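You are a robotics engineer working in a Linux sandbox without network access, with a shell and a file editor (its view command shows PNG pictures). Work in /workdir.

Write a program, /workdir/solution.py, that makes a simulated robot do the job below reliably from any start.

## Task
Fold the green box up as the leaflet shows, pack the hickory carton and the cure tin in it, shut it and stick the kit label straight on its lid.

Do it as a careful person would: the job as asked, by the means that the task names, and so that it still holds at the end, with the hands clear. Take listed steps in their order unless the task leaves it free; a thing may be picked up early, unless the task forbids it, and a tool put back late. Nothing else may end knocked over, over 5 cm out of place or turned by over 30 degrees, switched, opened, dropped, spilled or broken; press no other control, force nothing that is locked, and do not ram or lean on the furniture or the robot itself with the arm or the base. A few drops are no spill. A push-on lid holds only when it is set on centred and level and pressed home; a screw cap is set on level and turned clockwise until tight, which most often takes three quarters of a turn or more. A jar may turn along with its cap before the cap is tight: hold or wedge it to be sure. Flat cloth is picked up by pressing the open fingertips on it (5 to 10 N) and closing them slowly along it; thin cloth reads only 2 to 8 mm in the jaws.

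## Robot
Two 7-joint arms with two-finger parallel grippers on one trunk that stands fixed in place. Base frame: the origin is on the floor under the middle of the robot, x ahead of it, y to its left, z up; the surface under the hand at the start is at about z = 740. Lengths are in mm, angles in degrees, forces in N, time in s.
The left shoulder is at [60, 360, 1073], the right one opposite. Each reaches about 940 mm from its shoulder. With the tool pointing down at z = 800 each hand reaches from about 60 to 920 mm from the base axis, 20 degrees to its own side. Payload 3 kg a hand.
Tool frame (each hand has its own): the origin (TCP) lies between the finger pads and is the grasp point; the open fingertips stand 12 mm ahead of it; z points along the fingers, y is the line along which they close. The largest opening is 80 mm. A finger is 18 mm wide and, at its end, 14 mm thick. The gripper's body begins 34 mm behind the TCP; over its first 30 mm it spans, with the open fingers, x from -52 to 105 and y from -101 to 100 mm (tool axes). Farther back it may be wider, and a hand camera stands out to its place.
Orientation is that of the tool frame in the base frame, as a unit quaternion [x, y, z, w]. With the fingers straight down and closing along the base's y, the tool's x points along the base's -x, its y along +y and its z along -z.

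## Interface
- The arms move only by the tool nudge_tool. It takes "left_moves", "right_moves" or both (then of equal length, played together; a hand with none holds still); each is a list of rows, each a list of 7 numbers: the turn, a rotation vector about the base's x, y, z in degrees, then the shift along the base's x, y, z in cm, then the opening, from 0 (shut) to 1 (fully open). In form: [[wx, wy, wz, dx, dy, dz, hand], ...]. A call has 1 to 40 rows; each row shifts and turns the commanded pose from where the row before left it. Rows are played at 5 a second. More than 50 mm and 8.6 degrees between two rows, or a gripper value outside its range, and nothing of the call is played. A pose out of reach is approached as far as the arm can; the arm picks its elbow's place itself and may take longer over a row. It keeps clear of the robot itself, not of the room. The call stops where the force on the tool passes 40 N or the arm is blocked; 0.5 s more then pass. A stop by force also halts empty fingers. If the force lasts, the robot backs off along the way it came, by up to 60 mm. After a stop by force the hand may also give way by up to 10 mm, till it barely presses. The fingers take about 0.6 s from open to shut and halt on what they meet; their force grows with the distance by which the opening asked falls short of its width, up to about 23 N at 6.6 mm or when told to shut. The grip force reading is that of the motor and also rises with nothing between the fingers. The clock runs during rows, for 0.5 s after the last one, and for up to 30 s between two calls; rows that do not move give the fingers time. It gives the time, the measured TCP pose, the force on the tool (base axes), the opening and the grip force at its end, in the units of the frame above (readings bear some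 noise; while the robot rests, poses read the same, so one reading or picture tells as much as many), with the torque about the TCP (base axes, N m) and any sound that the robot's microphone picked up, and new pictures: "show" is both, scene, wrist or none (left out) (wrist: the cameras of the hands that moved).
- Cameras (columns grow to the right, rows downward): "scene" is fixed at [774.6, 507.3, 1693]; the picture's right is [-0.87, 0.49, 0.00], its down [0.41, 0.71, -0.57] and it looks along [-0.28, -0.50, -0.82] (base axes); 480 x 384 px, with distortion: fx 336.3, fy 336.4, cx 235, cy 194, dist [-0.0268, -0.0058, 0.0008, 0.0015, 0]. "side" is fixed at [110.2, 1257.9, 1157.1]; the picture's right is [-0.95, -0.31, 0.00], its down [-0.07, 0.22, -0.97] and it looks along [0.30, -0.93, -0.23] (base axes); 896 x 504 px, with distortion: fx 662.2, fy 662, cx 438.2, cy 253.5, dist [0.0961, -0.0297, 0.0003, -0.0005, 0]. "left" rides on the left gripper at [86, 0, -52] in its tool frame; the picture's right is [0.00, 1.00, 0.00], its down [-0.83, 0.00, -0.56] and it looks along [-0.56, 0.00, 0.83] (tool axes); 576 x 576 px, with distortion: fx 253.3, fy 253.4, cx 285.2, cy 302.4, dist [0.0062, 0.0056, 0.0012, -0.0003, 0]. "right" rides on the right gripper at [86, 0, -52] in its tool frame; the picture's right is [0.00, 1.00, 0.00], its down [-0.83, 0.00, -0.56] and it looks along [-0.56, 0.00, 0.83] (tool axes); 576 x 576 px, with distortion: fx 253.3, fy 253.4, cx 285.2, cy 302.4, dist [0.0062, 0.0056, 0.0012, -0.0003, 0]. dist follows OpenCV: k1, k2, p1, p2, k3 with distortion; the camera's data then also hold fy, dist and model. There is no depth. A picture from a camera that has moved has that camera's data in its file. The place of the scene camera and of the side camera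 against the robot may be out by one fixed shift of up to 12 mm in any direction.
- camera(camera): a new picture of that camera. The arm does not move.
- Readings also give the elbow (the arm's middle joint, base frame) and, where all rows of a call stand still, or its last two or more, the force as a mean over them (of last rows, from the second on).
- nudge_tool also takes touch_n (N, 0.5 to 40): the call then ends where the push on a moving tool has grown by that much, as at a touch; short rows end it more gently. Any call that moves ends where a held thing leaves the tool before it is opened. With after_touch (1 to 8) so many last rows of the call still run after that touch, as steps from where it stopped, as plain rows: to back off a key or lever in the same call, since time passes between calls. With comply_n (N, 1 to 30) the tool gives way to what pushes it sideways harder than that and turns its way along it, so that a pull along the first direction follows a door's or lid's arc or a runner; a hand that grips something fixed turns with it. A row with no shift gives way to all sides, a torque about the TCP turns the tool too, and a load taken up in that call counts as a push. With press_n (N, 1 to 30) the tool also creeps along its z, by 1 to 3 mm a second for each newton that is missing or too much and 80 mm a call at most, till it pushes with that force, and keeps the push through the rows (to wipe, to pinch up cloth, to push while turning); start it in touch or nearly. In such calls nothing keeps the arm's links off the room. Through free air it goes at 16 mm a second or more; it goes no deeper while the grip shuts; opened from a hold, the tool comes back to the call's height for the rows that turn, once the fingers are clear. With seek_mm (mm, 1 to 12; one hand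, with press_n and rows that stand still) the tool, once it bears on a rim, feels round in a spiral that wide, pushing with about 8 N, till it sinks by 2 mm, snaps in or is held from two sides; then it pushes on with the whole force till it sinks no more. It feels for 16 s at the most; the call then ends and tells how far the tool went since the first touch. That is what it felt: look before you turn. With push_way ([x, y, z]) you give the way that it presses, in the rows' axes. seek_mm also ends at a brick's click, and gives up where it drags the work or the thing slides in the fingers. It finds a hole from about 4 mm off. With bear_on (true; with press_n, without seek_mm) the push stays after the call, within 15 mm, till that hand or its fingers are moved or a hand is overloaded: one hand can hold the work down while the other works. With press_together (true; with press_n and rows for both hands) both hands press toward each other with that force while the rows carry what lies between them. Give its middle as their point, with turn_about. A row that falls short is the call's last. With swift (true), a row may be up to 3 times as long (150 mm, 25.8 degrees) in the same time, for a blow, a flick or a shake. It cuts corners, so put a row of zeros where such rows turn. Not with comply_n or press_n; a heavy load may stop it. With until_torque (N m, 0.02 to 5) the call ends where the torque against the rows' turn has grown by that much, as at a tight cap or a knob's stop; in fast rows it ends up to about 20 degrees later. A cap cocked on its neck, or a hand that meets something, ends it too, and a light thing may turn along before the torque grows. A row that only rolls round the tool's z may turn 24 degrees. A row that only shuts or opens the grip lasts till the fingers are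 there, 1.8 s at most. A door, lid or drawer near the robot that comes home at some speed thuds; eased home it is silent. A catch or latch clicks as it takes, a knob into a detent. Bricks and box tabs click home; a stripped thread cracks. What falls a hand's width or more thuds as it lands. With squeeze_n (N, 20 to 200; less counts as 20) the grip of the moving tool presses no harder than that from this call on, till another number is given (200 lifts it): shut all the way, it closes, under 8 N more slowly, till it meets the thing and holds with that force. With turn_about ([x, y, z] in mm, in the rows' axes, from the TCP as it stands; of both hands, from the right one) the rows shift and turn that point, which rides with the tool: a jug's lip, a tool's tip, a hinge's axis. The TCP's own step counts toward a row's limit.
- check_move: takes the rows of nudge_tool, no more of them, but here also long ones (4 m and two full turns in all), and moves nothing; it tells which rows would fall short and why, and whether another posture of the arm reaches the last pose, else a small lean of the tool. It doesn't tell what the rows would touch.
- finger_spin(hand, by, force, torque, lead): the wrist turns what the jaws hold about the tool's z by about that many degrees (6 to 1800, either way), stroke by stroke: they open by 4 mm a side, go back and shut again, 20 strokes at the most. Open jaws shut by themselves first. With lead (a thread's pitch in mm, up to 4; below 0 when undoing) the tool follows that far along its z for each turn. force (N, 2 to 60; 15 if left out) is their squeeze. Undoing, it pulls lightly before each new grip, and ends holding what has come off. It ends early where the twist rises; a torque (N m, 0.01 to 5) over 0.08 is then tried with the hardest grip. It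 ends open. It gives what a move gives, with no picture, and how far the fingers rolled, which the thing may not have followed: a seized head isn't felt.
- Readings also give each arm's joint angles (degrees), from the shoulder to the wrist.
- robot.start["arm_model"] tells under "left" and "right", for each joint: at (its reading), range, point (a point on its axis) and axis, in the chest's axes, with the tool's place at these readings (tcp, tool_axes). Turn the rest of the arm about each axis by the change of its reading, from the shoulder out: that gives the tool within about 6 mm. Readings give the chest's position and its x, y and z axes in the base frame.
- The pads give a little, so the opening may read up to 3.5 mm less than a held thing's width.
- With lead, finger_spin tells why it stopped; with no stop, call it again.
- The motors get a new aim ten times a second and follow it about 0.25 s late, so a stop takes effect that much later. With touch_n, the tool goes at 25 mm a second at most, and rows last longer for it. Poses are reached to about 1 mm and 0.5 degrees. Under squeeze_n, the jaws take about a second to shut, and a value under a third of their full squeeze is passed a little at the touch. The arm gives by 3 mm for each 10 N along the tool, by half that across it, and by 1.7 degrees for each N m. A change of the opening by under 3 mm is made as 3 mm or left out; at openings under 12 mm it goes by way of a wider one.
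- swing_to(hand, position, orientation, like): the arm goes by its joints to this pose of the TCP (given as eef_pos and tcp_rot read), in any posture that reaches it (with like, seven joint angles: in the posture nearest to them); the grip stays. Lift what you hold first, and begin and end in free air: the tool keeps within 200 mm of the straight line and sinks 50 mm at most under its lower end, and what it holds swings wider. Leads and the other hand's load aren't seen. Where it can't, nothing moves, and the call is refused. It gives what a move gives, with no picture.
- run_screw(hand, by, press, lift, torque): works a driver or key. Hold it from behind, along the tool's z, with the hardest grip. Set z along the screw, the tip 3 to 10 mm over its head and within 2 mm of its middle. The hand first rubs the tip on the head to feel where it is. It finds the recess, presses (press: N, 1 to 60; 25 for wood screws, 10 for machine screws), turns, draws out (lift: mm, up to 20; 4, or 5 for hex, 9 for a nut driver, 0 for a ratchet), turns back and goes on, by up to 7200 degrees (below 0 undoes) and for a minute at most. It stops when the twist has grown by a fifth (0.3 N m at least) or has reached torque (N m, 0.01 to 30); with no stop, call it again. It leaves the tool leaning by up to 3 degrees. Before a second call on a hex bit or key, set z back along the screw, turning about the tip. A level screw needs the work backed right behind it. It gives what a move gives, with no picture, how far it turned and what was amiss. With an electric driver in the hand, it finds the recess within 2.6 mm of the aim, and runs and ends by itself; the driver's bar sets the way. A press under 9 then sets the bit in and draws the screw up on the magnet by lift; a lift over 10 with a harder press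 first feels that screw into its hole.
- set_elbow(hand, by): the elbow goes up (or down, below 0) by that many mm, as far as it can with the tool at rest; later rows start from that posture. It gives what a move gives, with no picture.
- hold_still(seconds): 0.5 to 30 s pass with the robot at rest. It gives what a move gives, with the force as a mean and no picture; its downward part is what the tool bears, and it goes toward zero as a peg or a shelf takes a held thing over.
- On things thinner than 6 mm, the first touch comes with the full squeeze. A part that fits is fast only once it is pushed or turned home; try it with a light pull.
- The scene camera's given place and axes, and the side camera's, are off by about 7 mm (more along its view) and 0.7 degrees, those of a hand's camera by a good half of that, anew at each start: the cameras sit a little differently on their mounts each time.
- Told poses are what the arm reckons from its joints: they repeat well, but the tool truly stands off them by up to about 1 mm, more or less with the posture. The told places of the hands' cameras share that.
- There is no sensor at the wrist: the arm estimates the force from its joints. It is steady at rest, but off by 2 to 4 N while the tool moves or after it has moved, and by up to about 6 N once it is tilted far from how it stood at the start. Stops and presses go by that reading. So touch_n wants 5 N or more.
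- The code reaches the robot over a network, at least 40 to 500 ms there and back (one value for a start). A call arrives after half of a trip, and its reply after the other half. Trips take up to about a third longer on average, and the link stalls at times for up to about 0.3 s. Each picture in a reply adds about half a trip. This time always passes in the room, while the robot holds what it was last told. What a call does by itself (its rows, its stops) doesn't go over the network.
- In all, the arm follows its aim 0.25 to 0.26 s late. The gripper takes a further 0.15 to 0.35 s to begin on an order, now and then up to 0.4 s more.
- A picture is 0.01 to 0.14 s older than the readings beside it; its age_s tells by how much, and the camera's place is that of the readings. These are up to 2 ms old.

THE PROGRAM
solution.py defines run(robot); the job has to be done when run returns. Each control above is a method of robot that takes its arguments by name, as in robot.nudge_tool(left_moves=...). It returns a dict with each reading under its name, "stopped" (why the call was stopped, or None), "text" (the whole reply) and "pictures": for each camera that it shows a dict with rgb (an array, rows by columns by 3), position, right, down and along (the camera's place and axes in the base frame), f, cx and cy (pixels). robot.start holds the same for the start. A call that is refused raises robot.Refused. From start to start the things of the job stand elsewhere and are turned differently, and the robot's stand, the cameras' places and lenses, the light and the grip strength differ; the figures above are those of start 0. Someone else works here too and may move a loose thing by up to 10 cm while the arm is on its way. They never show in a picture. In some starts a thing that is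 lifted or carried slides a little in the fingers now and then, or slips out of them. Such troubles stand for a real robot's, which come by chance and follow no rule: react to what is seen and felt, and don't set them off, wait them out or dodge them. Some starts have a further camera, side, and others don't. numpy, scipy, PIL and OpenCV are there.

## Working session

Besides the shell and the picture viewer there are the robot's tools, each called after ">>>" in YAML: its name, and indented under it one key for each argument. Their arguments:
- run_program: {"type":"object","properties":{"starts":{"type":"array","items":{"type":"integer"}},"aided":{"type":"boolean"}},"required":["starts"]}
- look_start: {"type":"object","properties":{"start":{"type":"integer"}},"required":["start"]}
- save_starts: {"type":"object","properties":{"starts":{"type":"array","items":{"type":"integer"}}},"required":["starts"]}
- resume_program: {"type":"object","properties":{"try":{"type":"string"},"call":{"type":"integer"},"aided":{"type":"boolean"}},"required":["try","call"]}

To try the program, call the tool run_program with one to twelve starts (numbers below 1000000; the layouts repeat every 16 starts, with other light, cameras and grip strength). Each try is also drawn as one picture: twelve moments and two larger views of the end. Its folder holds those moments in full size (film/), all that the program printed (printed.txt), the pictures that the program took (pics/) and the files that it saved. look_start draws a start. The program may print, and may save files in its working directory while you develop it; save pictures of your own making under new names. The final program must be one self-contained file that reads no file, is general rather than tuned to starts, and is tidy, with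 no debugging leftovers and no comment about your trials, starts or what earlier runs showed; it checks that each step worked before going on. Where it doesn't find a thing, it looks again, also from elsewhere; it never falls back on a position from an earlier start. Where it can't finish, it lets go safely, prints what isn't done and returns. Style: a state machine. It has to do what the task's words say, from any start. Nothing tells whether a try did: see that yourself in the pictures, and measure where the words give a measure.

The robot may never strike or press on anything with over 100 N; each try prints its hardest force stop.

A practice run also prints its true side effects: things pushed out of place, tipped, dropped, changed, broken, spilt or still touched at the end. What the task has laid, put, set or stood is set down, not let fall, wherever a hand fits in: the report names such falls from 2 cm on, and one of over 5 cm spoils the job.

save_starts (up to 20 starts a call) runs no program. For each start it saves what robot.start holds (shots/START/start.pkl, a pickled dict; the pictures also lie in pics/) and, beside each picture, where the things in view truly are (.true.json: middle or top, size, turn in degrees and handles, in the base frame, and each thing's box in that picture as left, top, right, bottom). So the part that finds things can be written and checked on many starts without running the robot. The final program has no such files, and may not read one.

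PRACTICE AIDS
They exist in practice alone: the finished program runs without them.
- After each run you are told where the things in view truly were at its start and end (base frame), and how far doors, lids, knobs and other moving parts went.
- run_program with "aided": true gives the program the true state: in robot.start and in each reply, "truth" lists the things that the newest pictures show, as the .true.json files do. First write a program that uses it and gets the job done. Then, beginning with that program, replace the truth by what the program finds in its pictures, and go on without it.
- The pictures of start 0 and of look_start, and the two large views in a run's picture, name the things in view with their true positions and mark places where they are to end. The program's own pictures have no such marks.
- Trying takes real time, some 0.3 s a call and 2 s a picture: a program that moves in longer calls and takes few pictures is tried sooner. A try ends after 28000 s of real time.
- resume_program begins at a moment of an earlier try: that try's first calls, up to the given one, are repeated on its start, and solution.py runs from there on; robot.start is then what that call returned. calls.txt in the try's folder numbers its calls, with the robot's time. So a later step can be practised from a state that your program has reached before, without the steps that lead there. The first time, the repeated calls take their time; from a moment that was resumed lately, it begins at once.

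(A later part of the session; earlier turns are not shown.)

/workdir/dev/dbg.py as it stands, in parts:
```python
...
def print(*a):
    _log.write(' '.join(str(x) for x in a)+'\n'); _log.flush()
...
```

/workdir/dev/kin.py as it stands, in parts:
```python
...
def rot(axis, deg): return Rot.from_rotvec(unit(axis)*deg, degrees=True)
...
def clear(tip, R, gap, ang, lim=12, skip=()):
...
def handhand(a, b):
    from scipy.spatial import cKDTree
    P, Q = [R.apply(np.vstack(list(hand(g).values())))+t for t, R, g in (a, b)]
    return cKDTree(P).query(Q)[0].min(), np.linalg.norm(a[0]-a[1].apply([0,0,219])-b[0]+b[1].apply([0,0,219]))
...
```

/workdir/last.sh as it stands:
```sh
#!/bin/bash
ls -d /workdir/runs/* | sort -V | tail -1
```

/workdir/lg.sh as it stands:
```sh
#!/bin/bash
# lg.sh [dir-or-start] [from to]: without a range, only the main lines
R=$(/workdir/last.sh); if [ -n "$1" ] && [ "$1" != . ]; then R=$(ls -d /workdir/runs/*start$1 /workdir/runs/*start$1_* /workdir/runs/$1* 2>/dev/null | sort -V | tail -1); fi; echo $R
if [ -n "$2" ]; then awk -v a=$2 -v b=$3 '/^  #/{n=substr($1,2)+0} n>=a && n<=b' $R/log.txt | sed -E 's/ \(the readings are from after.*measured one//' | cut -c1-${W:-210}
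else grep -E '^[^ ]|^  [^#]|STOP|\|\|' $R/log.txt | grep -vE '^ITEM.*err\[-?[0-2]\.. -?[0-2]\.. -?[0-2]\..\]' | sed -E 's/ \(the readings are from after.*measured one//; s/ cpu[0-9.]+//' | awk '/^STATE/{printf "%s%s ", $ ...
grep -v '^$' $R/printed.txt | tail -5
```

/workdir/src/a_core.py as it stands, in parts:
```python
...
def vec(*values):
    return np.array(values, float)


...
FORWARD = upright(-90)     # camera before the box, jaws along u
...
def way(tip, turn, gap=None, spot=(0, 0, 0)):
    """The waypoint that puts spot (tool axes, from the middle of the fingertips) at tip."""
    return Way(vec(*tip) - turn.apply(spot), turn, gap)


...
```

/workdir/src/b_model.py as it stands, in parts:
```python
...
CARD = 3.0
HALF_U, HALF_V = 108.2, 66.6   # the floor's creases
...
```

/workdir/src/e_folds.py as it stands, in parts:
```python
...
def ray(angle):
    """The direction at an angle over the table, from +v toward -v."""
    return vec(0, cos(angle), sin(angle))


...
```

```bash
cd /workdir; ./lg.sh . 128 145 | grep -v snap; cat dev/s2.py | sed -n 1,88p; cat dev/kin.py
```

```text
/workdir/runs/080_start13
  #128 roll_side_wall:1162 t=375 | r[87.2 -3.1 47.5] F[-4 1 16] g42.8 ## F=76 B=81 lid=14 RT=28 RI=94 Rfe=94 Rbe=96 box[-0 -9] y-0
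  #129 roll_side_wall:1163 t=376 | r[90.5 -3.2 44.1] F[-6 0 22] g37.6 ## F=76 B=81 lid=14 RT=25 RI=106 box[-0 -9] y-0
  #130 roll_side_wall:1164 t=378 | r[92.9 -3.1 42.0] F[-10 0 18] g35.6 ## F=77 B=81 lid=14 RT=27 RI=109 box[1 -9] y-0
  #131 squeeze:1157 t=381 | r[99.9 -3.8 34.5] F[-20 6 22] g27.8 ## F=79 B=81 lid=14 RT=38 RI=113 box[4 -10] y-0
  #132 roll_side_wall:1167 t=382 | r[100.2 -6.3 26.4] F[-10 5 12] g35.2 ## F=80 B=81 lid=14 RT=42 RI=110 box[4 -10] y-0
  #133 roll_side_wall:1168 t=385 | r[100.7 -5.9 25.6] F[-5 0 21] g33.8 ## F=81 B=81 lid=13 RT=47 RI=107 box[4 -10] y-0
  #134 squeeze:1157 t=387 | r[104.1 -6.3 25.8] F[-9 -1 21] g20.4 ## F=82 B=82 lid=13 tk=2 RT=51 RI=114 box[4 -10] y-0
  #135 roll_side_wall:1167 t=389 | r[101.6 -4.7 25.0] F[3 -5 20] g25.6 ## F=82 B=82 lid=12 tk=2 RT=59 RI=103 box[3 -9] y-0
  #136 roll_side_wall:1168 t=391 | r[101.0 -4.5 24.3] F[2 -5 21] g25.6 ## F=83 B=83 lid=12 tk=2 RT=65 RI=96 box[3 -9] y-0
  #137 squeeze:1157 t=393 | r[106.4 -4.8 24.1] F[2 -3 21] g12.0 ## F=83 B=83 lid=11 tk=2 RT=70 RI=106 box[3 -9] y-0
  #138 roll_side_wall:1167 t=395 | r[103.4 -4.1 24.0] F[8 -3 23] g16.8 ## F=83 B=83 lid=11 tk=2 RT=69 RI=108 box[2 -8] y-0
  #139 roll_side_wall:1168 t=397 | r[103.3 -4.1 24.0] F[7 -5 23] g16.8 ## F=84 B=84 lid=11 tk=2 RT=69 RI=107 box[2 -8] y-0
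  #140 squeeze:1157 t=399 | r[104.7 -4.4 24.2] F[3 -0 20] g11.6 ## F=84 B=84 lid=11 RT=70 RI=107 box[1 -7] y-0
  #141 roll_side_wall:1167 t=401 | r[103.5 -4.2 24.0] F[6 0 20] g16.6 ## F=84 B=84 lid=11 RT=69 RI=108 box[1 -7] y-0
  #142 roll_side_wall:1168 t=403 | r[103.4 -4.2 24.0] F[8 -1 22] g16.6 ## F=84 B=84 lid=11 RT=69 RI=108 box[1 -7] y-0
  #143 squeeze:1157 t=405 | r[104.6 -4.0 24.0] F[4 3 21] g11.6 ## F=84 B=84 lid=11 RT=69 RI=107 box[1 -7] y-0
  #144 roll_side_wall:1173 t=409 | r[221.1 -44.6 158.7] F[-1 1 0] g28.2 ## B=80 lid=15 Lbe=73 RO=51 RT=40 RI=66 Rfe=83 Rbe=80 box[1 -8] y-0
home False
  #145 unpinch:981 t=413 | l[-229.9 37.4 315.2] F[3 -0 1] g45.0 ## F=76 B=67 lid=10 RO=50 RT=40 RI=66 Rfe=83 Rbe=79 box[1 -9] y-0
STATE roll_right #145 t=413
def M(s, w):
    """waypoint for the right side, mirrored to side s"""
    if s > 0 or w[0] is None: return w
    return (w[0]*A(-1,1,1), Rot.from_matrix(np.diag([-1,1,1])@w[1].as_matrix()@np.diag([1,-1,1])))+tuple(w[2:])
def work(b, s, ws, **kw): return b.go(**{H[s]: [M(s, w) for w in ws]}, **kw)
def lean(deg, way=0): return rot(np.cross(Z, rot(Z, way).apply(X)), deg)
def bear(b, h, n): b.go(**{h: [(None,)]*4}, press_n=n, push_way=[0,0,-1], bear_on=True, tag='bear')
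def back_ear_way(a, B0, back=0):
    B = B0+min(14, 90-B0)*cosd(a) if not back else B0
    p = A(105,66.6,1.5)+rot(X, B).apply(A(0,42,0)+rot(-Y, a).apply(A(50,0,-10-back)))
    R = lean(35, np.interp(a, [30,95], [0,-30]))*rot(Z, np.interp(a, [5,95], [0,-90]))*OUT(1)
    g = 70
    return E(p, R, (0,-g/2-7,0), g/80)
def back_ear(b, s, B0):
    w = back_ear_way(0, B0, 14); out = (w[0]+A(45,0,20),)+w[1:]
    work(b, s, [(out[0]+110*Z,)+w[1:], out, w], step=35, tag='behind ear')
    for a0 in (0, 50, 100):
        work(b, s, [back_ear_way(a, B0) for a in range(a0+10, a0+51, 10)], step=15, ang=8.5, loaded=[H[s]], tag='ear %d' % (a0+50))
    w = back_ear_way(80, B0)
    work(b, s, [back_ear_way(a, B0) for a in range(135, 79, -14)]+[(w[0]+A(25,-15,60),)+w[1:]], step=20, tag='ear off')
def front_ear(b, s):
    R = lean(12)*DOWN
    def P(a, back=0):
        n = rot(Z, a).apply(-Y)
        return T(A(105,-66.6,42)+rot(Z, a).apply(46*X)+n*(1.5+support(DOWN, n)+back), R, 0)
    w = P(0, 12)
    work(b, s, [(w[0]+65*Z,)+w[1:], w], step=35, tag='before ear')
    for a0 in (0, 80):
        work(b, s, [P(a) for a in range(a0+10, a0+81, 10)], step=15, loaded=[H[s]], tag='ear %d' % (a0+80))
    w = P(80)
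    work(b, s, [P(a) for a in range(144, 79, -16)]+[(w[0]+A(20,0,70),)+w[1:]], step=25, tag='ear off')
def raise_flap(b, s, w, rigid=False):
    h = H[-s]; toe = (0,-40,0); V = -35
    work(b, s, [E((275,V,110), lean(40)*DOWN, toe, 1), E((275,V,14), lean(40)*DOWN, toe, 1)], step=35)
    b.go(**{h: [about((0,66.6,0), -X, 24, about((0,-66.6,1.5), X, 0 if rigid else 24, w))]}, step=15, tag='lift')
    work(b, s, [E((226,V,14), lean(40)*DOWN, toe, 1)], step=15, tag='under')
    b.go(**{h: [w]}, step=10, tag='down'); bear(b, h, 10)
    P = lambda a: E((108.2+118*cosd(a), np.interp(a, [20,70], [V,-5]), 1.5+118*sind(a)), lean(np.interp(a, [20,90], [40,15]))*DOWN, toe, 1)
    for a0 in (6, 54):
        work(b, s, [P(a) for a in range(a0+8, a0+49, 8)], step=20, loaded=[H[s]], tag='flap %d' % (a0+48))
    w = P(40)
    work(b, s, [P(a) for a in range(94, 39, -9)]+[(w[0]+A(30,0,70),)+w[1:]], step=25, tag='flap off')
def shift(b, h, w, x, y, yaw):
    b.go(**{h: [(w[0]+4*Z,)+w[1:]]}, step=4)
    b.c = A(x, y, 740); b.B = rot(Z, yaw)
    b.go(**{h: [(w[0]+4*Z,)+w[1:]]}, step=15, ang=4)
    b.go(**{h: [w]}, step=2, tag='shifted')
def roll_flap(b, s, V=-5, g=42):
    h = H[s]; R = lean(14)*DOWN; back = (0, g/2+14, 0); op = g/80
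    P = lambda a: E((108.2+114*cosd(a), V, 1.5+114*sind(a)), R, back, op)
    work(b, s, [E((240,V,130), R, back, op), E((240,V,60), R, back, op), P(31)], step=35, tag='behind flap')
    work(b, s, [P(a) for a in range(40, 91, 10)], step=22, loaded=[h], tag='up')
    Q = lambda e: E((104-np.interp(e, [20,80], [42,48])*cosd(e), V, 68+np.interp(e, [20,80], [42,48])*sind(e)), R, back, op)
    for es in ((80,70,60,50), (40,30,20,12)):
        work(b, s, [Q(e) for e in es], step=10, loaded=[h], tag='roll %d' % es[-1])
    O = lambda u, z, l, g: E((u,V,z), lean(l)*DOWN, (0,-g/2,0), g/80)
    work(b, s, [O(112,45,10,g), O(112,36,6,g)], step=6, loaded=[h], tag='down')
    work(b, s, [O(111,33,3,33), (None,), O(110,31,0,25), (None,)], step=6, loaded=[h], tag='shut')
    for k in range(5):
        b.go(**{h: [(None,)]*8}, press_n=22, push_way=[0,0,-1], tag='press')
        z = b.tip(h)[2]-3
        work(b, s, [T((105.5,V,z), DOWN, 0), (None,), (None,), (None,)], step=6, tag='squeeze')
        gap = b.r[h+'_finger_gap']
        if gap < 10.2 and b.tip(h)[2] < 22.6: break
        work(b, s, [O(110,b.tip(h)[2],0,gap+8), (None,)], step=6, tag='ease')
    work(b, s, [(None,None,0.35)]*3+[T((105,V,110), DOWN, 0.35)], tag='off')
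def unpinch(b, s, op=0.5):
    h = H[s]; p, R = b.pose(h)
    b.go(**{h: [(None,None,op)]*3+[(p-R.apply(Z)*50, None), (p-R.apply(Z)*50+A(s*110,-10,50), None)]}, step=30)
def pinch_ear(b, s, B):
    h = H[s]
    w = T((106,66.6-44,48), rot(X,14)*lean(10)*DOWN, 0.6)
    W = lambda a, op: about((0,66.6,1.5), X, a-90, w)[:2]+(op,)
    a = W(B, 0.6)
    work(b, s, [(a[0]+A(0,-25,60),)+a[1:], a], step=30, tag='at ear')
    work(b, s, [(None,None,0)]*2, tag='pinch ear')
    work(b, s, [W(k, 0) for k in np.linspace(B, 91, 6)[1:]], step=8, tag='upright')
    bear(b, h, 10)
def pinch_tuck(b, s, B, lid, u=30):
    h = H[s]
    def W(B, lid, op):
        p = A(u,66.6,1.5)+rot(X,B).apply(65*Y)+rot(X,B+lid).apply(162*Y)
        return T(p, rot(X,B+lid-90)*OUT(1), op)
    a = W(B, lid, 0.8)
    work(b, s, [(a[0]-a[1].apply(Z)*60+A(0,-90,40),)+a[1:], (a[0]-a[1].apply(Z)*50,)+a[1:], a], step=35, tag='at tuck')
    work(b, s, [(None,None,0)]*2, tag='pinch tuck')
    work(b, s, [W(k, lid, 0) for k in np.linspace(B, 88, 7)[1:]], step=20, tag='upright')
    bear(b, h, 6)
"""offline arm + hand + box model"""
import numpy as np, pickle
from scipy.spatial.transform import Rotation as Rot
np.set_printoptions(precision=1, suppress=True, linewidth=200)
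A = lambda *a: np.array(a if len(a) > 1 else a[0], float)
unit = lambda v: A(v)/np.linalg.norm(v)
def frame(z, x):
    z = unit(z); x = A(x); x = unit(x - z*(x@z)); return Rot.from_matrix(np.c_[x, np.cross(z, x), z])
def rot(axis, deg): return Rot.from_rotvec(unit(axis)*deg, degrees=True)
X, Y, Z = np.eye(3)
sind = lambda a: np.sin(np.radians(a)); cosd = lambda a: np.cos(np.radians(a))
M = pickle.load(open('/workdir/shots/13/start.pkl','rb'))['arm_model']
def rod(a, t):
    K = np.array([[0,-a[2],a[1]],[a[2],0,-a[0]],[-a[1],a[0],0]]); return np.eye(3)+np.sin(t)*K+(1-np.cos(t))*K@K
def fk(h, q):
    m = M[h]; R = np.eye(3); p = np.zeros(3); ax = []; pts = []
    for i in range(7):
        a = unit(m['axis'][i]); o = A(m['point'][i]); ax.append(R@a); pts.append(R@o+p+A(0,0,1073))
        Q = rod(a, np.radians(q[i]-m['at'][i])); p = p+R@(o-Q@o); R = R@Q
    return R@A(m['tcp'])+p+A(0,0,1073), R@A(m['tool_axes']).T, A(ax), A(pts)
def ik(h, p, R, q0=None, n=60):
    m = M[h]; lim = A(m['range']); q = A(m['at'] if q0 is None else q0); mid = lim.mean(1); half = (lim[:,1]-lim[:,0])/2
    for k in range(n):
        t, Q, ax, pts = fk(h, q)
        e = np.r_[(p-t)/300, Rot.from_matrix(R.as_matrix()@Q.T).as_rotvec()]
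        J = np.vstack([np.cross(ax, t-pts).T/300, ax.T])
        Ji = J.T@np.linalg.inv(J@J.T+1e-3*np.eye(6))
        g = -((q-mid)/half)**7*0.5; g[2] -= q[2]/400
        dq = Ji@e+(np.eye(7)-np.linalg.pinv(J)@J)@g*(k < n-10)
        dq *= min(1, 0.3/np.abs(dq).max()) if np.abs(dq).max() else 1
        q = np.clip(q+np.degrees(dq), lim[:,0], lim[:,1])
    t, Q, ax, pts = fk(h, q)
    err = np.linalg.norm(p-t)+5*np.degrees(Rot.from_matrix(R.as_matrix()@Q.T).magnitude())
    mar = np.minimum(q-lim[:,0], lim[:,1]-q); mar[3] = min(q[3]-27, 174-q[3])
    return q, err, mar, pts
def cuboid(x, y, z, s=6):
    g = [np.linspace(a, b, max(2, int((b-a)/s)+1)) for a, b in (x, y, z)]
    P = np.stack(np.meshgrid(*g, indexing='ij'), -1); m = np.zeros(P.shape[:3], bool)
    m[[0,-1]] = 1; m[:,[0,-1]] = 1; m[:,:,[0,-1]] = 1
    return P[m]
def cyl(r, z0, z1):
    return A([[r*np.cos(a), r*np.sin(a), z] for a in np.linspace(0, 2*np.pi, 40) for z in np.arange(z0, z1, 8)])
def hand(gap):
    """point clouds, tool axes from the fingertips' middle"""
    return {'f+': cuboid((-9,9),(gap/2,gap/2+14),(-46,0),4), 'f-': cuboid((-9,9),(-gap/2-14,-gap/2),(-46,0),4),
      'body': cuboid((-31,31),(-101,100),(-112,-46)), 'block': cuboid((-52,-31),(-17,17),(-112,-54)),
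      'cam': np.r_[cuboid((80,106),(-14,14),(-80,-50)), cuboid((31,86),(-6,6),(-100,-75))], 'wrist': cyl(50,-290,-112)}
PAN = {'floor': (None, None, None, [(-108,-66.6),(108,-66.6),(108,66.6),(-108,66.6)]),
 'F': ('floor', (0,-66.6), -X, [(-105,-66.6),(105,-66.6),(105,-131.6),(-105,-131.6)]),
 'B': ('floor', (0,66.6), X, [(-105,66.6),(105,66.6),(105,131.6),(-105,131.6)]),
 'lid': ('B', (0,131.6), X, [(-97,131.6),(97,131.6),(97,261),(-97,261)]),
 'tuck': ('lid', (0,261), X, [(-95,261),(95,261),(95,300),(80,320),(-80,320),(-95,300)])}
for s, n in ((-1,'L'),(1,'R')):
    m = lambda P: [(s*u, v) for u, v in P]
    PAN[n+'O'] = ('floor', (s*108.2,0), -s*Y, m([(108.2,-68),(173.3,-68),(173.3,68),(108.2,68)]))
    PAN[n+'T'] = (n+'O', (s*173.3,0), -s*Y, m([(173.3,-66),(180.1,-66),(180.1,66),(173.3,66)]))
    PAN[n+'I'] = (n+'T', (s*180.1,0), -s*Y, m([(180.1,-64),(243,-61),(243,61),(180.1,64)]))
    PAN[n+'Fe'] = ('F', (s*105,0), -s*Y, m([(105,-70),(168,-70),(168,-118),(156,-128),(105,-130)]))
    PAN[n+'Be'] = ('B', (s*105,0), -s*Y, m([(105,70),(168,70),(168,118),(156,128),(105,130)]))
    PAN[n+'w'] = ('lid', (s*97,0), -s*Y, m([(97,133),(120,141),(143,164),(154,190),(154,235),(97,255)]))
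def panels(ang):
    T = {}
    for n, (par, o, ax, poly) in PAN.items():
        if par is None: T[n] = (np.eye(3), np.zeros(3)); continue
        R, p = T[par]; o = A(o[0], o[1], 1.5); Q = rod(ax, np.radians(ang.get(n, 0))); T[n] = (R@Q, p+R@(o-Q@o))
    return T
def pdist(P, poly):
    """distance of points (flat frame) from the 3 mm slab"""
    poly = A(poly); a = poly; b = np.roll(poly, -1, 0); d = b-a; q = P[:,None,:2]-a
    t = np.clip((q*d).sum(-1)/(d*d).sum(-1), 0, 1); e = np.linalg.norm(q-t[...,None]*d, axis=-1).min(1)
    cr = d[:,0]*q[...,1]-d[:,1]*q[...,0]; ins = (cr >= 0).all(1) | (cr <= 0).all(1)
    return np.hypot(np.where(ins, 0, e), P[:,2]-1.5)-1.5
def clear(tip, R, gap, ang, lim=12, skip=()):
    out = []; T = panels(ang)
    for k, C in hand(gap).items():
        P = R.apply(C)+tip
        if P[:,2].min() < lim and k[0] != 'f': out.append('%s-table %.0f' % (k, P[:,2].min()))
        for n, (Q, p) in T.items():
            if k[0] == 'f' and n in skip: continue
            d = pdist((P-p)@Q, PAN[n][3]).min()
            if d < lim: out.append('%s-%s %.0f' % (k, n, d))
    return out
def handhand(a, b):
    from scipy.spatial import cKDTree
    P, Q = [R.apply(np.vstack(list(hand(g).values())))+t for t, R, g in (a, b)]
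    return cKDTree(P).query(Q)[0].min(), np.linalg.norm(a[0]-a[1].apply([0,0,219])-b[0]+b[1].apply([0,0,219]))
def reach(h, path, x, y, yaw):
    """worst error and joint margin over a path of (tip, R) in the box frame"""
    B = rot(Z, yaw); q = None; worst = (99, 0); E = 0; zmin = 999
    for w in path:
        tip, R = w[:2]
        q, err, mar, pts = ik(h, B.apply(tip-R.apply([0,0,12]))+A(x,y,740), B*R, q, 80 if q is None else 25)
        E = max(E, err); worst = min(worst, (mar.min(), mar.argmin()+1)); zmin = min(zmin, pts[4,2]-740)
    return 'err%.0f m%.0f(j%d) wz%.0f' % (E, *worst, zmin)
```

View /workdir/runs/080_start13/film.png

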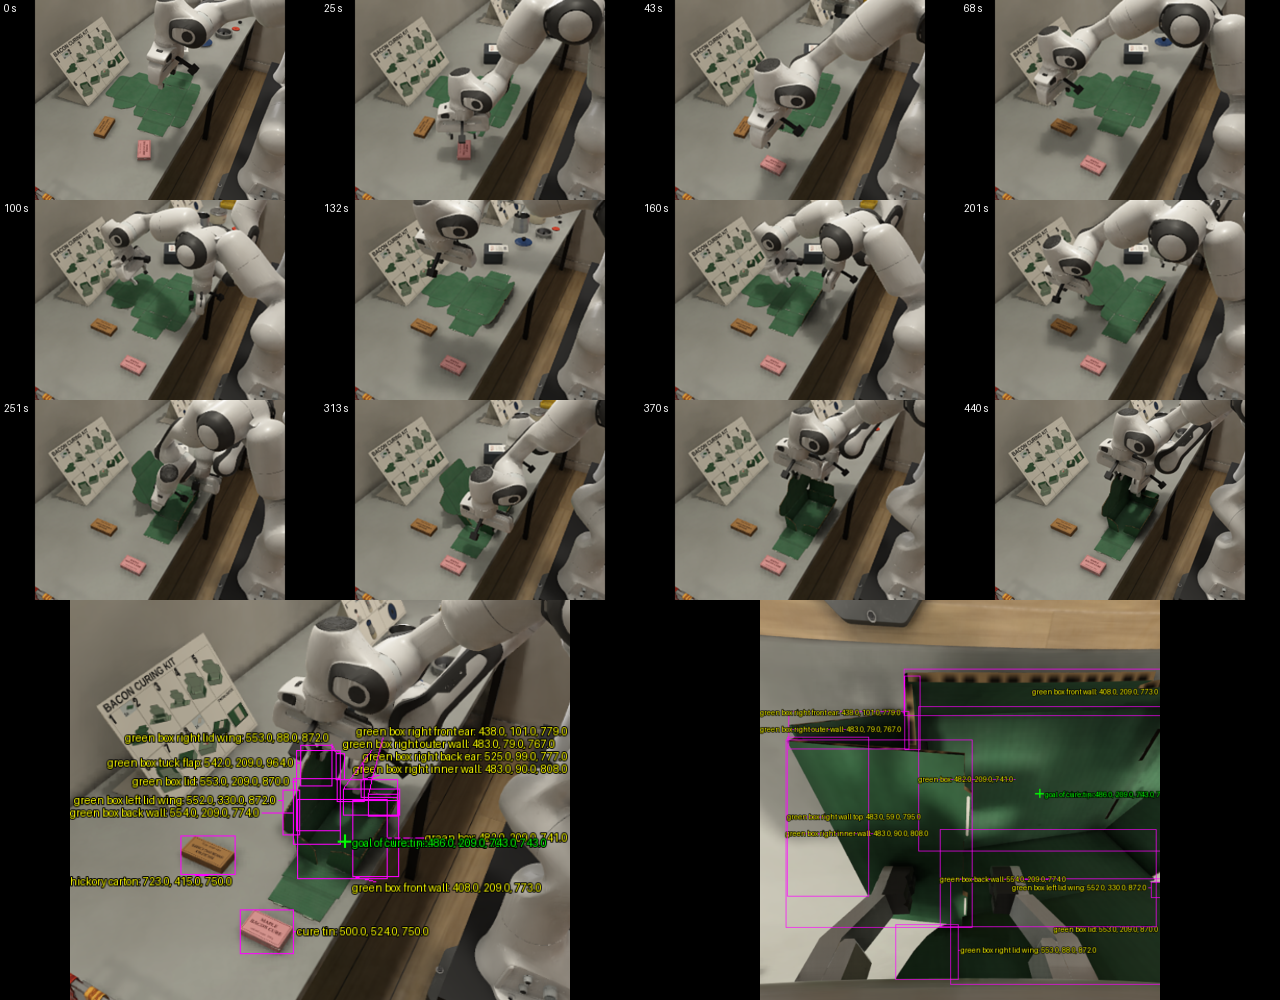

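```bash
cd /workdir; grep -l "squeeze" runs/*/log.txt runs/*/printed.txt 2>/dev/null; for f in $(grep -l "pinch tuck" runs/*/log.txt | head -3); do echo $f; grep -A17 "at tuck" $f | sed -E 's/ M\[[^]]*\]//g' | cut -c1-230 | head -40; done
```

```text
runs/041_start13/log.txt
runs/045_start13/log.txt
runs/046_start13/log.txt
runs/048_start13/log.txt
runs/049_start13/log.txt
runs/080_start13/log.txt
runs/044_start13/log.txt
#6 at tuck t=253 | l[-29.6 185.5 194.2] F[1.5 1.5 1.8] g64.0 ## F=90 B=52 lid=10 LFe=83 RFe=86 RBe=78 RO=42 box[2 0 1] y-90 t0
#7 pinch tuck t=255 | l[-29.9 185.4 194.4] F[1.3 1.4 2.3] g2.8 ## F=90 B=52 lid=9 LFe=83 RFe=86 RBe=78 RO=42 box[2 0 1] y-90 t0
#8 upright t=258 | l[-29.8 47.5 226.9] F[-0.5 -0.3 1.0] g2.8 ## F=90 B=85 lid=13 RFe=86 RBe=81 RO=40 box[2 1 2] y-90 t0
#9 bear t=260 | l[-30.1 48.5 225.8] F[-0.5 -1.3 6.8] g2.8 ## F=90 B=85 lid=14 RFe=86 RBe=80 RO=40 box[2 1 1] y-90 t0
#11 free t=264 | l[-29.4 48.0 225.5] F[-0.1 -0.5 7.3] g2.8 | r[179.1 -76.4 135.5] F[-1.2 -0.6 0.1] g39.8 ## F=76 B=83 lid=17 RFe=83 RBe=78 RO=40 box[3 0 2] y-90 t0
runs/053_start13/log.txt
#2 at tuck t=454 | r[44.9 43.6 230.4] F[-0.5 1.6 1.0] g64.0 ## F=90 B=89 lid=9 LO=90 LT=91 RT=90 LI=90 RI=90 box[0 0 2] y-83 t0
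#3 pinch tuck t=456 | r[45.3 44.2 230.9] F[-0.3 0.6 0.5] g2.8 ## F=90 B=89 lid=9 LO=90 LT=91 RT=90 LI=90 RI=90 box[0 0 2] y-84 t0
#4 tuck 0.25 t=458 | r[44.9 79.6 230.0] F[-0.2 -2.1 6.6] g3.2 ## F=90 B=86 lid=-3 tuck=22 LO=90 LT=91 RT=90 LI=90 RI=90 box[0 0 1] y-83 t0
#5 tuck 0.50 t=460 | r[44.5 115.1 214.1] F[-0.8 0.6 9.8] g2.8 ## F=90 B=86 lid=-22 tuck=54 LO=90 LT=91 RT=90 LI=90 RI=90 box[0 0 1] y-83 t0
#6 tuck 0.75 t=462 | r[44.2 143.3 183.2] F[-3.3 3.3 7.7] g2.8 ## F=90 B=87 lid=-44 tuck=84 LO=90 LT=91 RT=89 LI=90 RI=90 box[0 0 1] y-83 t0
#7 tuck 1.00 t=464 | r[45.2 161.2 141.6] F[-2.8 2.3 5.9] g2.8 ## F=90 B=88 lid=-65 tuck=114 LO=90 LT=91 RT=89 LI=90 RI=90 box[1 -1 1] y-84 t0
#8 ease t=466 | r[45.6 124.6 205.1] F[-0.8 2.5 1.7] g2.8 ## F=90 B=90 lid=-35 tuck=62 LO=90 LT=91 RT=89 LI=90 RI=90 box[1 0 1] y-84 t0
#9 tuck off t=469 | r[195.3 101.8 268.8] F[-1.1 2.2 1.8] g48.2 ## F=90 B=90 lid=-32 tuck=58 LO=90 LT=91 RT=89 LI=90 RI=90 box[0 0 2] y-83 t0
#10 side t=469 | l[-104.5 -39.5 44.5] F[1.2 1.2 8.4] g9.6 | r[195.3 101.8 268.8] F[-1.1 2.2 1.8] g48.2 ## F=90 B=90 lid=-32 tuck=58 LBe=90 LO=90 LT=91 LI=90 RI=90 box[0 0 1] y-83 t0
#11 behind wing t=474 | r[208.8 146.6 192.3] F[-3.0 -2.4 1.8] g70.2 STOP: stopped in row 14 (right hand): the arm was blocked (forearm on something outside); the commanded pose is now the measured one || right hand out of reach, a
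abort stopped
runs/057_start13/log.txt
#6 at tuck t=463 | l[-0.9 43.4 230.1] F[1.0 1.2 1.8] g63.6 ## F=90 B=89 lid=9 LBe=90 LT=89 RT=90 LI=90 RI=90 box[-1 1 1] y-90 t0
#7 pinch tuck t=465 | l[-0.9 43.5 229.9] F[1.0 1.4 1.3] g2.8 ## F=90 B=89 lid=9 LBe=90 LT=89 RT=90 LI=90 RI=90 box[-1 1 1] y-90 t0
#8 upright t=467 | l[0.3 66.3 231.2] F[0.3 -0.4 -0.6] g2.8 ## F=90 B=89 lid=6 tuck=-2 LBe=90 LT=89 RT=90 LI=90 RI=90 box[0 3 5] y-90 t3
#9 bear t=469 | l[0.7 67.2 231.1] F[0.3 -0.6 7.6] g2.8 ## F=90 B=89 lid=7 tuck=-2 LBe=90 LT=89 RT=90 LI=90 RI=90 box[0 3 5] y-90 t3
frame [503.0 199.0 740.0] [-0.0 -0.0 -90.0]
#10 behind wing t=474 | r[142.1 128.4 143.2] F[-1.6 -2.1 0.7] g70.0 ## B=89 lid=8 tuck=-3 LBe=90 RO=90 LT=89 RT=89 LI=90 RI=90 box[0 1 6] y-90 t4
[-9.6, 45.6, 45.4, 105.6, 51.6, 25.7, -114.9]
#11 wing 45 t=476 | r[131.6 84.7 142.4] F[-0.1 -3.1 0.0] g69.6 ## F=90 B=89 lid=6 tuck=-2 LBe=90 RO=90 LT=89 RT=89 RI=90 Rw=44 box[-2 -1 4] y-91 t3
#12 wing 89 t=478 | r[100.1 69.2 143.3] F[1.1 -4.0 2.2] g70.0 ## F=90 B=89 lid=6 tuck=-2 LBe=90 RO=90 LT=89 RT=89 RI=90 Rw=92 box[-2 -1 5] y-91 t3
#13 wing 128 t=480 | r[71.7 66.2 142.7] F[0.7 -4.3 1.9] g70.0 ## F=90 B=89 lid=8 tuck=-2 LBe=90 RO=90 LT=89 RT=89 RI=90 Rw=130 box[-1 -2 7] y-91 t4
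#14 gap 40 t=482 | r[69.2 48.7 142.8] F[-2.1 -5.5 2.1] g52.6 ## F=90 B=89 lid=8 tuck=-2 RO=90 LT=89 RT=89 LI=90 RI=90 Rw=117 box[2 4 5] y-88 t3
#15 gap 22 t=483 | r[68.6 56.2 142.7] F[-4.4 -9.6 2.8] g52.0 ## F=90 B=89 lid=6 tuck=-2 RO=90 LT=89 RT=89 LI=90 RI=90 Rw=120 box[6 10 3] y-85 t1
#16 gap 10 t=485 | r[68.1 61.7 142.5] F[-5.4 -9.4 1.9] g51.6 ## F=90 B=89 lid=5 RO=90 LT=89 RT=89 LI=90 RI=90 Rw=123 box[8 13 2] y-82 t0
#17 wing off t=488 | r[179.5 41.9 143.1] F[-1.2 -4.4 1.4] g69.6 ## B=90 lid=7 tuck=-6 LBe=90 RO=90 LT=89 RT=89 LI=90 RI=90 Rw=68 box[0 13 2] y-90 t0
#19 let tuck t=495 | l[-219.6 63.0 287.0] F[2.5 0.8 1.2] g48.0 ## lid=8 LFe=90 LBe=90 LO=90 RO=90 LT=89 RT=89 LI=90 Rw=68 box[0 12 1] y-90 t0
#20 at tuck t=498 | r[0.3 54.6 231.6] F[-0.7 1.8 -0.6] g63.6 ## F=90 B=90 lid=8 LBe=90 LT=89 RT=89 LI=90 RI=90 Rw=68 box[0 12 1] y-90 t0
#21 pinch tuck t=500 | r[0.5 54.6 231.6] F[-0.8 1.4 -0.6] g2.8 ## F=90 B=90 lid=10 tuck=-5 LBe=90 LT=89 RT=89 LI=90 RI=90 Rw=68 box[0 12 1] y-90 t0
#22 upright t=501 | r[-0.3 66.1 232.8] F[0.9 -0.0 1.9] g2.8 ## F=90 B=90 lid=6 tuck=-5 LBe=90 LT=89 RT=89 LI=90 RI=90 Rw=68 box[-1 10 2] y-90 t1
#23 bear t=503 | r[-0.4 66.4 232.8] F[0.4 0.3 9.2] g2.8 ## B=90 lid=6 tuck=-5 LBe=90 RO=90 LT=89 RT=89 LI=90 RI=90 Rw=68 box[-1 10 2] y-90 t1
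frame [513.0 200.0 740.0] [-0.0 -0.0 -90.0]
#24 behind wing t=507 | l[-140.9 128.3 142.8] F[-1.5 -2.2 -0.9] g70.0 ## B=90 lid=7 tuck=-5 LFe=90 LBe=90 LO=90 LT=89 RT=89 LI=90 Rw=68 box[0 0 3] y-90 t2
[8.6, 32.5, -24.8, 109.6, 67.4, 79.9, -143.0]
#25 wing 45 t=509 | l[-131.4 84.0 142.6] F[-2.7 0.8 -3.3] g69.6 ## B=90 lid=5 tuck=-4 LFe=90 LBe=90 LO=90 LT=89 RT=89 LI=90 Lw=42 Rw=68 box[0 0 2] y-90 t0
#26 wing 89 t=511 | l[-100.2 69.7 143.0] F[-4.8 0.3 -0.8] g70.0 ## F=90 B=90 lid=6 tuck=-4 LFe=90 LBe=90 LO=90 LT=89 LI=90 Lw=94 Rw=68 box[0 0 3] y-90 t1
#27 wing 128 t=512 | l[-71.4 66.0 142.5] F[-4.2 -2.9 -0.9] g70.4 ## F=90 B=90 lid=8 tuck=-4 LFe=90 LBe=90 LO=90 LT=89 LI=90 Lw=134 Rw=68 box[0 0 5] y-90 t3
#28 gap 40 t=514 | l[-70.9 49.2 142.7] F[-0.9 -1.9 -2.2] g40.6 ## F=90 B=90 lid=9 tuck=-5 LFe=90 LBe=90 LO=90 LT=89 LI=90 Lw=133 Rw=68 box[0 0 5] y-90 t3
#29 gap 22 t=516 | l[-70.0 57.8 142.7] F[-1.7 -4.4 -2.1] g22.0 ## F=90 B=90 lid=9 tuck=-5 LFe=90 LBe=90 LO=90 LT=89 LI=90 Lw=153 Rw=68 box[0 1 5] y-91 t3
#30 gap 10 t=517 | l[-69.6 64.1 142.6] F[-0.9 -5.1 -2.0] g10.4 ## F=90 B=90 lid=11 tuck=-5 LFe=90 LBe=90 LO=90 LT=89 LI=90 Lw=172 Rw=68 box[0 1 7] y-91 t5
#31 wing off t=521 | l[-177.0 39.5 142.4] F[-0.0 -0.7 -1.9] g70.0 ## B=90 lid=11 tuck=-6 LFe=90 LBe=90 LO=90 LT=89 RT=89 LI=90 Lw=90 Rw=68 box[0 1 6] y-91 t4
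#33 side t=523 | l[-260.7 40.6 280.7] F[1.5 1.7 1.3] g70.0 | r[0.3 56.7 232.1] F[-0.2 0.3 8.1] g2.8 ## F=90 B=90 lid=10 tuck=-6 LBe=90 LT=89 RT=89 LI=90 RI=90 Lw=90 Rw=68 box[0 1 6] y-91 t4
```

```bash
cd /workdir; for f in runs/041_start13 runs/046_start13 runs/049_start13; do echo $f;  sed -E 's/ M\[[^]]*\]//g; s/\| l\[[^|]*\| r/r/; s/ t=[0-9]+//' $f/log.txt | cut -c1-170 | tail -22; done
```

```text
runs/041_start13
frame [501.0 95.0 740.0] [-0.0 -0.0 -86.0]
#1 behind flap | l[-241.1 -4.0 52.9] F[-3.3 -2.1 5.0] g41.4 ## F=90 B=53 LFe=86 LBe=74 LO=43 box[0 0 1] y-86 t0
#2 up | l[-142.0 -4.5 107.3] F[-2.6 0.3 2.2] g41.8 ## F=90 B=53 LFe=90 LBe=88 LO=88 LT=4 LI=3 box[0 0 2] y-86 t0
#3 roll 50 | l[-109.1 -4.3 96.0] F[-2.9 -0.2 4.6] g41.8 ## F=90 B=53 LFe=90 LBe=97 LO=90 LT=30 LI=14 box[0 0 1] y-86 t0
#4 roll 12 | l[-96.5 -4.3 75.2] F[-2.6 -5.8 17.9] g42.2 ## F=89 B=57 LFe=109 LBe=106 LO=91 LT=39 LI=34 box[0 0 1] y-86 t0
#5 down 45 | l[-95.2 -2.5 75.9] F[-2.5 -2.9 8.7] g41.6 STOP: stopped in row 4 (left hand): the force on the tool passed its limit at 54 N (the readings are from after the
#6 down 26 | l[-94.2 -1.0 76.6] F[-2.4 -1.0 7.6] g41.8 STOP: stopped in row 4 (left hand): the force on the tool passed its limit at 54 N (the readings are from after the
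#7 shut 34 | l[-90.5 0.0 77.5] F[0.1 -2.9 8.2] g33.6 STOP: stopped in row 4 (left hand): the force on the tool passed its limit at 50 N (the readings are from after the s
#8 shut 26 | l[-88.1 0.9 77.9] F[2.0 -2.4 8.6] g26.8 STOP: stopped in row 4 (left hand): the force on the tool passed its limit at 47 N (the readings are from after the s
#9 shut 19 | l[-87.2 1.7 77.8] F[2.2 -2.4 6.7] g19.4 STOP: stopped in row 4 (left hand): the force on the tool passed its limit at 55 N (the readings are from after the s
#10 shut 13 | l[-86.5 2.5 78.2] F[1.4 -2.2 7.8] g14.0 STOP: stopped in row 5 (left hand): the force on the tool passed its limit at 54 N (the readings are from after the 
#11 squeeze | l[-85.4 2.6 77.4] F[1.4 -0.8 7.7] g10.4 STOP: stopped in row 4 (left hand): the force on the tool passed its limit at 55 N (the readings are from after the 
#12 open | l[-85.3 2.4 78.5] F[-0.1 -0.4 3.0] g32.0 ## F=89 B=62 LFe=90 LBe=103 LO=90 LT=28 LI=53 box[1 2 2] y-86 t0
#13 off | l[-105.6 -4.4 109.0] F[0.6 -0.1 0.5] g32.0 ## F=89 B=61 LFe=88 LBe=81 LO=74 LT=26 LI=43 box[1 2 2] y-85 t0
runs/046_start13
frame [499.0 207.0 740.0] [-0.0 -0.0 -90.0]
#1 ease | r[98.9 -5.4 26.3] F[-2.5 0.3 2.5] g28.4 ## F=82 B=82 lid=17 RFe=90 RBe=90 RO=90 RT=45 RI=116 box[-2 0 1] y-90 t0
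#2 press | r[96.1 -4.8 24.2] F[-0.0 -3.3 20.2] g28.4 ## F=83 B=83 lid=16 RFe=92 RBe=91 RO=90 RT=66 RI=94 box[-2 0 1] y-90 t0
#3 squeeze | r[103.3 -4.4 24.1] F[-10.4 -2.0 22.9] g10.8 ## F=83 B=83 lid=15 RFe=90 RBe=90 RO=90 RT=70 RI=108 box[-1 0 2] y-90 t0
[]
#4 ease | r[103.1 -4.8 23.2] F[-2.6 -3.7 24.0] g19.2 ## F=84 B=84 lid=14 RFe=90 RBe=90 RO=90 RT=78 RI=101 box[-1 0 1] y-89 t0
#5 press | r[103.0 -4.7 22.0] F[-4.1 -1.8 21.2] g19.2 || heard: click, click ## F=87 B=85 lid=12 RFe=90 RBe=90 RO=90 RT=89 RI=91 box[-1 0 1] y-89 t0
#6 squeeze | r[104.0 -4.4 21.7] F[-9.6 -1.0 23.5] g9.6 ## F=87 B=85 lid=12 RFe=90 RBe=90 RO=90 RT=90 RI=90 box[-1 0 1] y-90 t0
[]
#7 ease | r[104.0 -4.2 21.6] F[-3.7 -1.9 24.9] g17.6 ## F=87 B=86 lid=12 RFe=90 RBe=90 RO=90 RT=90 RI=90 box[-1 0 1] y-90 t0
#8 press | r[104.1 -4.2 21.6] F[-4.5 -1.5 22.9] g17.6 ## F=87 B=86 lid=12 RFe=90 RBe=90 RO=90 RT=90 RI=90 box[-1 0 1] y-90 t0
#9 squeeze | r[104.2 -4.3 21.6] F[-9.8 2.7 26.6] g9.6 ## F=87 B=86 lid=12 RFe=90 RBe=90 RO=90 RT=91 RI=90 box[-1 0 1] y-90 t0
[]
#10 open | r[104.1 -4.5 21.9] F[-0.5 0.7 0.1] g32.4 ## F=87 B=86 lid=11 RFe=90 RBe=90 RO=90 RT=90 RI=90 box[-1 0 2] y-90 t0
#11 off | r[112.7 -8.8 94.6] F[-0.9 -1.3 -0.2] g32.4 ## F=87 B=86 lid=12 RFe=90 RBe=90 RO=90 RT=90 RI=90 box[-2 0 2] y-90 t0
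runs/049_start13
frame [500.0 95.0 740.0] [-0.0 -0.0 -85.0]
#1 flap | l[-142.8 -14.8 114.3] F[-0.3 -3.8 0.1] g80.0 ## F=89 LFe=86 RFe=90 LBe=84 LO=49 RO=90 LT=7 RT=90 LI=6 RI=90 box[-1 2 2] y-85 t0
#2 flap | l[-60.9 -5.6 129.0] F[0.4 -0.5 -1.0] g80.0 ## F=90 LFe=89 RFe=90 LBe=89 LO=84 RO=90 LT=2 RT=90 RI=90 Lw=-2 box[7 0 15] y-85 t7
#3 flap off | l[-196.0 -22.9 169.2] F[1.1 -1.1 -0.2] g80.0 ## F=90 B=88 LFe=86 RFe=90 RBe=90 RO=90 RT=90 RI=90 box[9 0 2] y-85 t0
#4 behind flap | l[-240.5 -4.7 51.5] F[1.8 -0.4 -0.9] g41.8 ## F=90 B=88 LFe=86 RFe=90 RBe=90 LO=38 RO=90 RT=90 RI=90 box[9 0 2] y-85 t0
#5 up | l[-142.2 -4.9 106.9] F[-1.2 0.5 -0.9] g41.8 ## F=90 LFe=89 RFe=90 LBe=89 LO=83 RO=90 LT=5 RT=90 LI=4 RI=90 Lw=-2 box[9 0 2] y-85 t0
#6 roll 50 | l[-108.9 -4.6 94.6] F[-3.3 0.4 3.8] g41.8 ## F=90 LFe=90 RFe=90 LBe=90 LO=90 RO=90 LT=23 RT=90 LI=14 RI=90 box[9 0 1] y-85 t0
#7 roll 12 | l[-96.9 -4.4 69.1] F[-0.1 -1.4 6.1] g42.2 ## F=90 LFe=90 RFe=90 LBe=89 LO=88 RO=90 LT=70 RT=90 LI=11 RI=90 box[9 0 1] y-85 t0
#8 down | l[-90.7 -4.9 38.9] F[3.2 -1.1 5.5] g42.2 ## F=90 LFe=90 RFe=90 LBe=90 LO=90 RO=90 LT=100 RT=90 LI=40 RI=90 box[9 0 1] y-85 t0
#9 shut | l[-95.1 -5.1 32.9] F[9.4 -1.8 6.5] g26.4 ## F=90 LFe=90 RFe=90 LBe=90 LO=89 RO=90 LT=98 RT=90 LI=63 RI=90 box[8 0 1] y-84 t0
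#10 shut | l[-95.2 -5.8 32.8] F[14.6 -3.5 7.7] g21.6 ## F=90 LFe=90 RFe=90 LBe=90 LO=89 RO=90 LT=98 RT=90 LI=63 RI=90 box[5 0 1] y-84 t0
#11 squeeze | l[-99.9 -5.5 32.7] F[28.6 -7.3 14.5] g20.2 ## F=90 LFe=90 RFe=90 LBe=90 LO=89 RO=90 LT=97 RT=90 LI=65 RI=90 box[0 1 1] y-83 t0
#12 ease | l[-102.8 -4.6 29.9] F[13.5 -3.6 9.8] g28.4 ## F=90 LFe=90 RFe=90 LBe=90 LO=89 RO=90 LT=96 RT=90 LI=66 RI=90 box[1 1 1] y-83 t0
#13 press | l[-101.1 -2.4 24.1] F[16.8 -2.0 19.1] g29.2 ## F=90 LFe=90 RFe=90 LBe=90 LO=89 RO=90 LT=96 RT=90 LI=66 RI=90 box[1 1 1] y-83 t0
#14 squeeze | l[-105.6 -5.9 24.5] F[19.0 -1.9 17.8] g16.0 ## F=89 LFe=90 RFe=90 LBe=90 LO=89 RO=90 LT=75 RT=90 LI=97 RI=90 box[-3 -1 1] y-82 t0
#15 ease | l[-105.8 -5.1 23.9] F[0.5 -4.7 18.4] g21.4 ## F=89 LFe=90 RFe=90 LBe=90 LO=90 RO=90 LT=70 RT=90 LI=109 RI=90 box[0 0 1] y-83 t0
#16 press | l[-105.7 -5.0 23.9] F[0.1 -5.1 20.9] g21.4 ## F=89 LFe=90 RFe=90 LBe=90 LO=90 RO=90 LT=70 RT=90 LI=109 RI=90 box[0 0 1] y-83 t0
#17 squeeze | l[-104.1 -4.7 23.4] F[6.0 -3.2 17.2] g9.6 ## F=89 LFe=90 RFe=90 LBe=90 RBe=90 LO=90 RO=90 LT=74 RT=90 LI=106 RI=90 box[1 0 1] y-83 t0
#18 ease | l[-104.2 -4.9 21.7] F[3.4 -3.7 17.1] g14.4 || heard: click, click ## F=89 LFe=90 RFe=90 LBe=90 RBe=90 LO=90 RO=90 LT=90 RT=90 LI=89 RI=90 box[1 0 1] y-83 t0
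#19 press | l[-104.1 -4.7 21.7] F[1.5 -2.9 20.9] g14.4 ## F=89 LFe=90 RFe=90 LBe=90 RBe=90 LO=90 RO=90 LT=90 RT=90 LI=89 RI=90 box[1 0 1] y-83 t0
#20 squeeze | l[-104.1 -4.7 21.6] F[4.7 -4.7 24.8] g9.6 ## F=89 LFe=90 RFe=90 LBe=90 RBe=90 LO=90 RO=90 LT=91 RT=90 LI=90 RI=90 box[1 0 1] y-83 t0
#21 off | l[-108.2 -6.9 101.4] F[2.1 1.1 -0.5] g27.6 ## F=90 LFe=90 RFe=90 LBe=90 LO=90 RO=90 LT=90 RT=90 LI=89 RI=90 box[4 1 2] y-84 t0
```

```bash
cd /workdir; cat > dev/k2.py <<'EOF'
"""src + kin helpers"""
exec(open('/workdir/dev/off.py').read())
import kin
def hh(a, b): return kin.handhand((a.tip, a.turn, a.gap or 0), (b.tip, b.turn, b.gap or 0))
EOF
cat > tmp/t.py <<'EOF'
sys=__import__('sys'); sys.path.insert(0,'/workdir/dev'); exec(open('/workdir/dev/k2.py').read())
def behind(wall, radius, u, tl=((80,130),(0,22)), crease=-HALF_V):
    turn = rot(X, np.interp(wall, *tl)) * FORWARD
    spot = vec(u, crease, CARD / 2) + radius * ray(180 - wall) + CARD / 2 * ray(270 - wall)
    return way(spot, turn, 0, (-9, 0, 0))
for name,h,u,tl,c in (('now', way((-22,22,8), rot(X,-35)*FORWARD, 80), 30, ((80,130),(0,22)), -66.6), ('now c', way((-22,22,8), rot(X,-35)*FORWARD, 80), 30, ((80,130),(0,22)), -60),
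   ('b', way((-45,32,8), rot(X,-35)*FORWARD, 80), 55, ((50,130),(0,25)), -60),
   ('c', way((-48,30,8), rot(X,-35)*FORWARD, 60), 70, ((50,130),(0,25)), -60),
   ('d', way((-40,32,8), rot(Z,-20)*rot(X,-35)*FORWARD, 60), 50, ((50,130),(0,25)), -60),
   ('e', way((-30,32,8), rot(X,-40)*FORWARD, 80), 40, ((40,130),(0,28)), -60),
   ):
    print(name, [tuple(np.round(hh(h, behind(w,55,u,tl,c))).astype(int).tolist()) for w in (40,60,80,100,120,140,150)])
    print('   ', [kin.clear(h.tip,h.turn,h.gap,{'F':w},lim=10,skip=('floor','B')) for w in (90,120,145)])
EOF
python3 tmp/t.py; grep '#46' runs/080_start13/log.txt | cut -c1-500
```

```text
now [(37, 280), (27, 269), (20, 255), (9, 267), (2, 277), (2, 273), (1, 266)]
    [[], [], []]
now c [(32, 273), (23, 263), (13, 249), (2, 261), (2, 270), (1, 267), (2, 260)]
    [[], [], []]
b [(55, 295), (44, 296), (31, 302), (17, 305), (7, 305), (3, 298), (2, 292)]
    [['f+-LO 8'], ['f+-LO 8'], ['f+-LO 8']]
c [(53, 300), (42, 301), (29, 307), (16, 309), (7, 310), (4, 303), (5, 297)]
    [[], [], []]
d [(54, 275), (43, 276), (30, 282), (16, 284), (7, 285), (3, 277), (3, 271)]
    [[], [], []]
e [(58, 304), (53, 315), (43, 321), (30, 323), (20, 322), (16, 315), (14, 308)]
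    [[], [], []]
  #46 fold_front_wall:1050 t=120 | r[29.4 -91.1 53.0] F[-2 -4 -0] g0.0 || right hand out of reach, approached as far as the arm can: row 11 (row 11: the arm would meet the other arm; short by 6.0 mm and 0.0 degrees) ## F=71 box[1 6] y1
```

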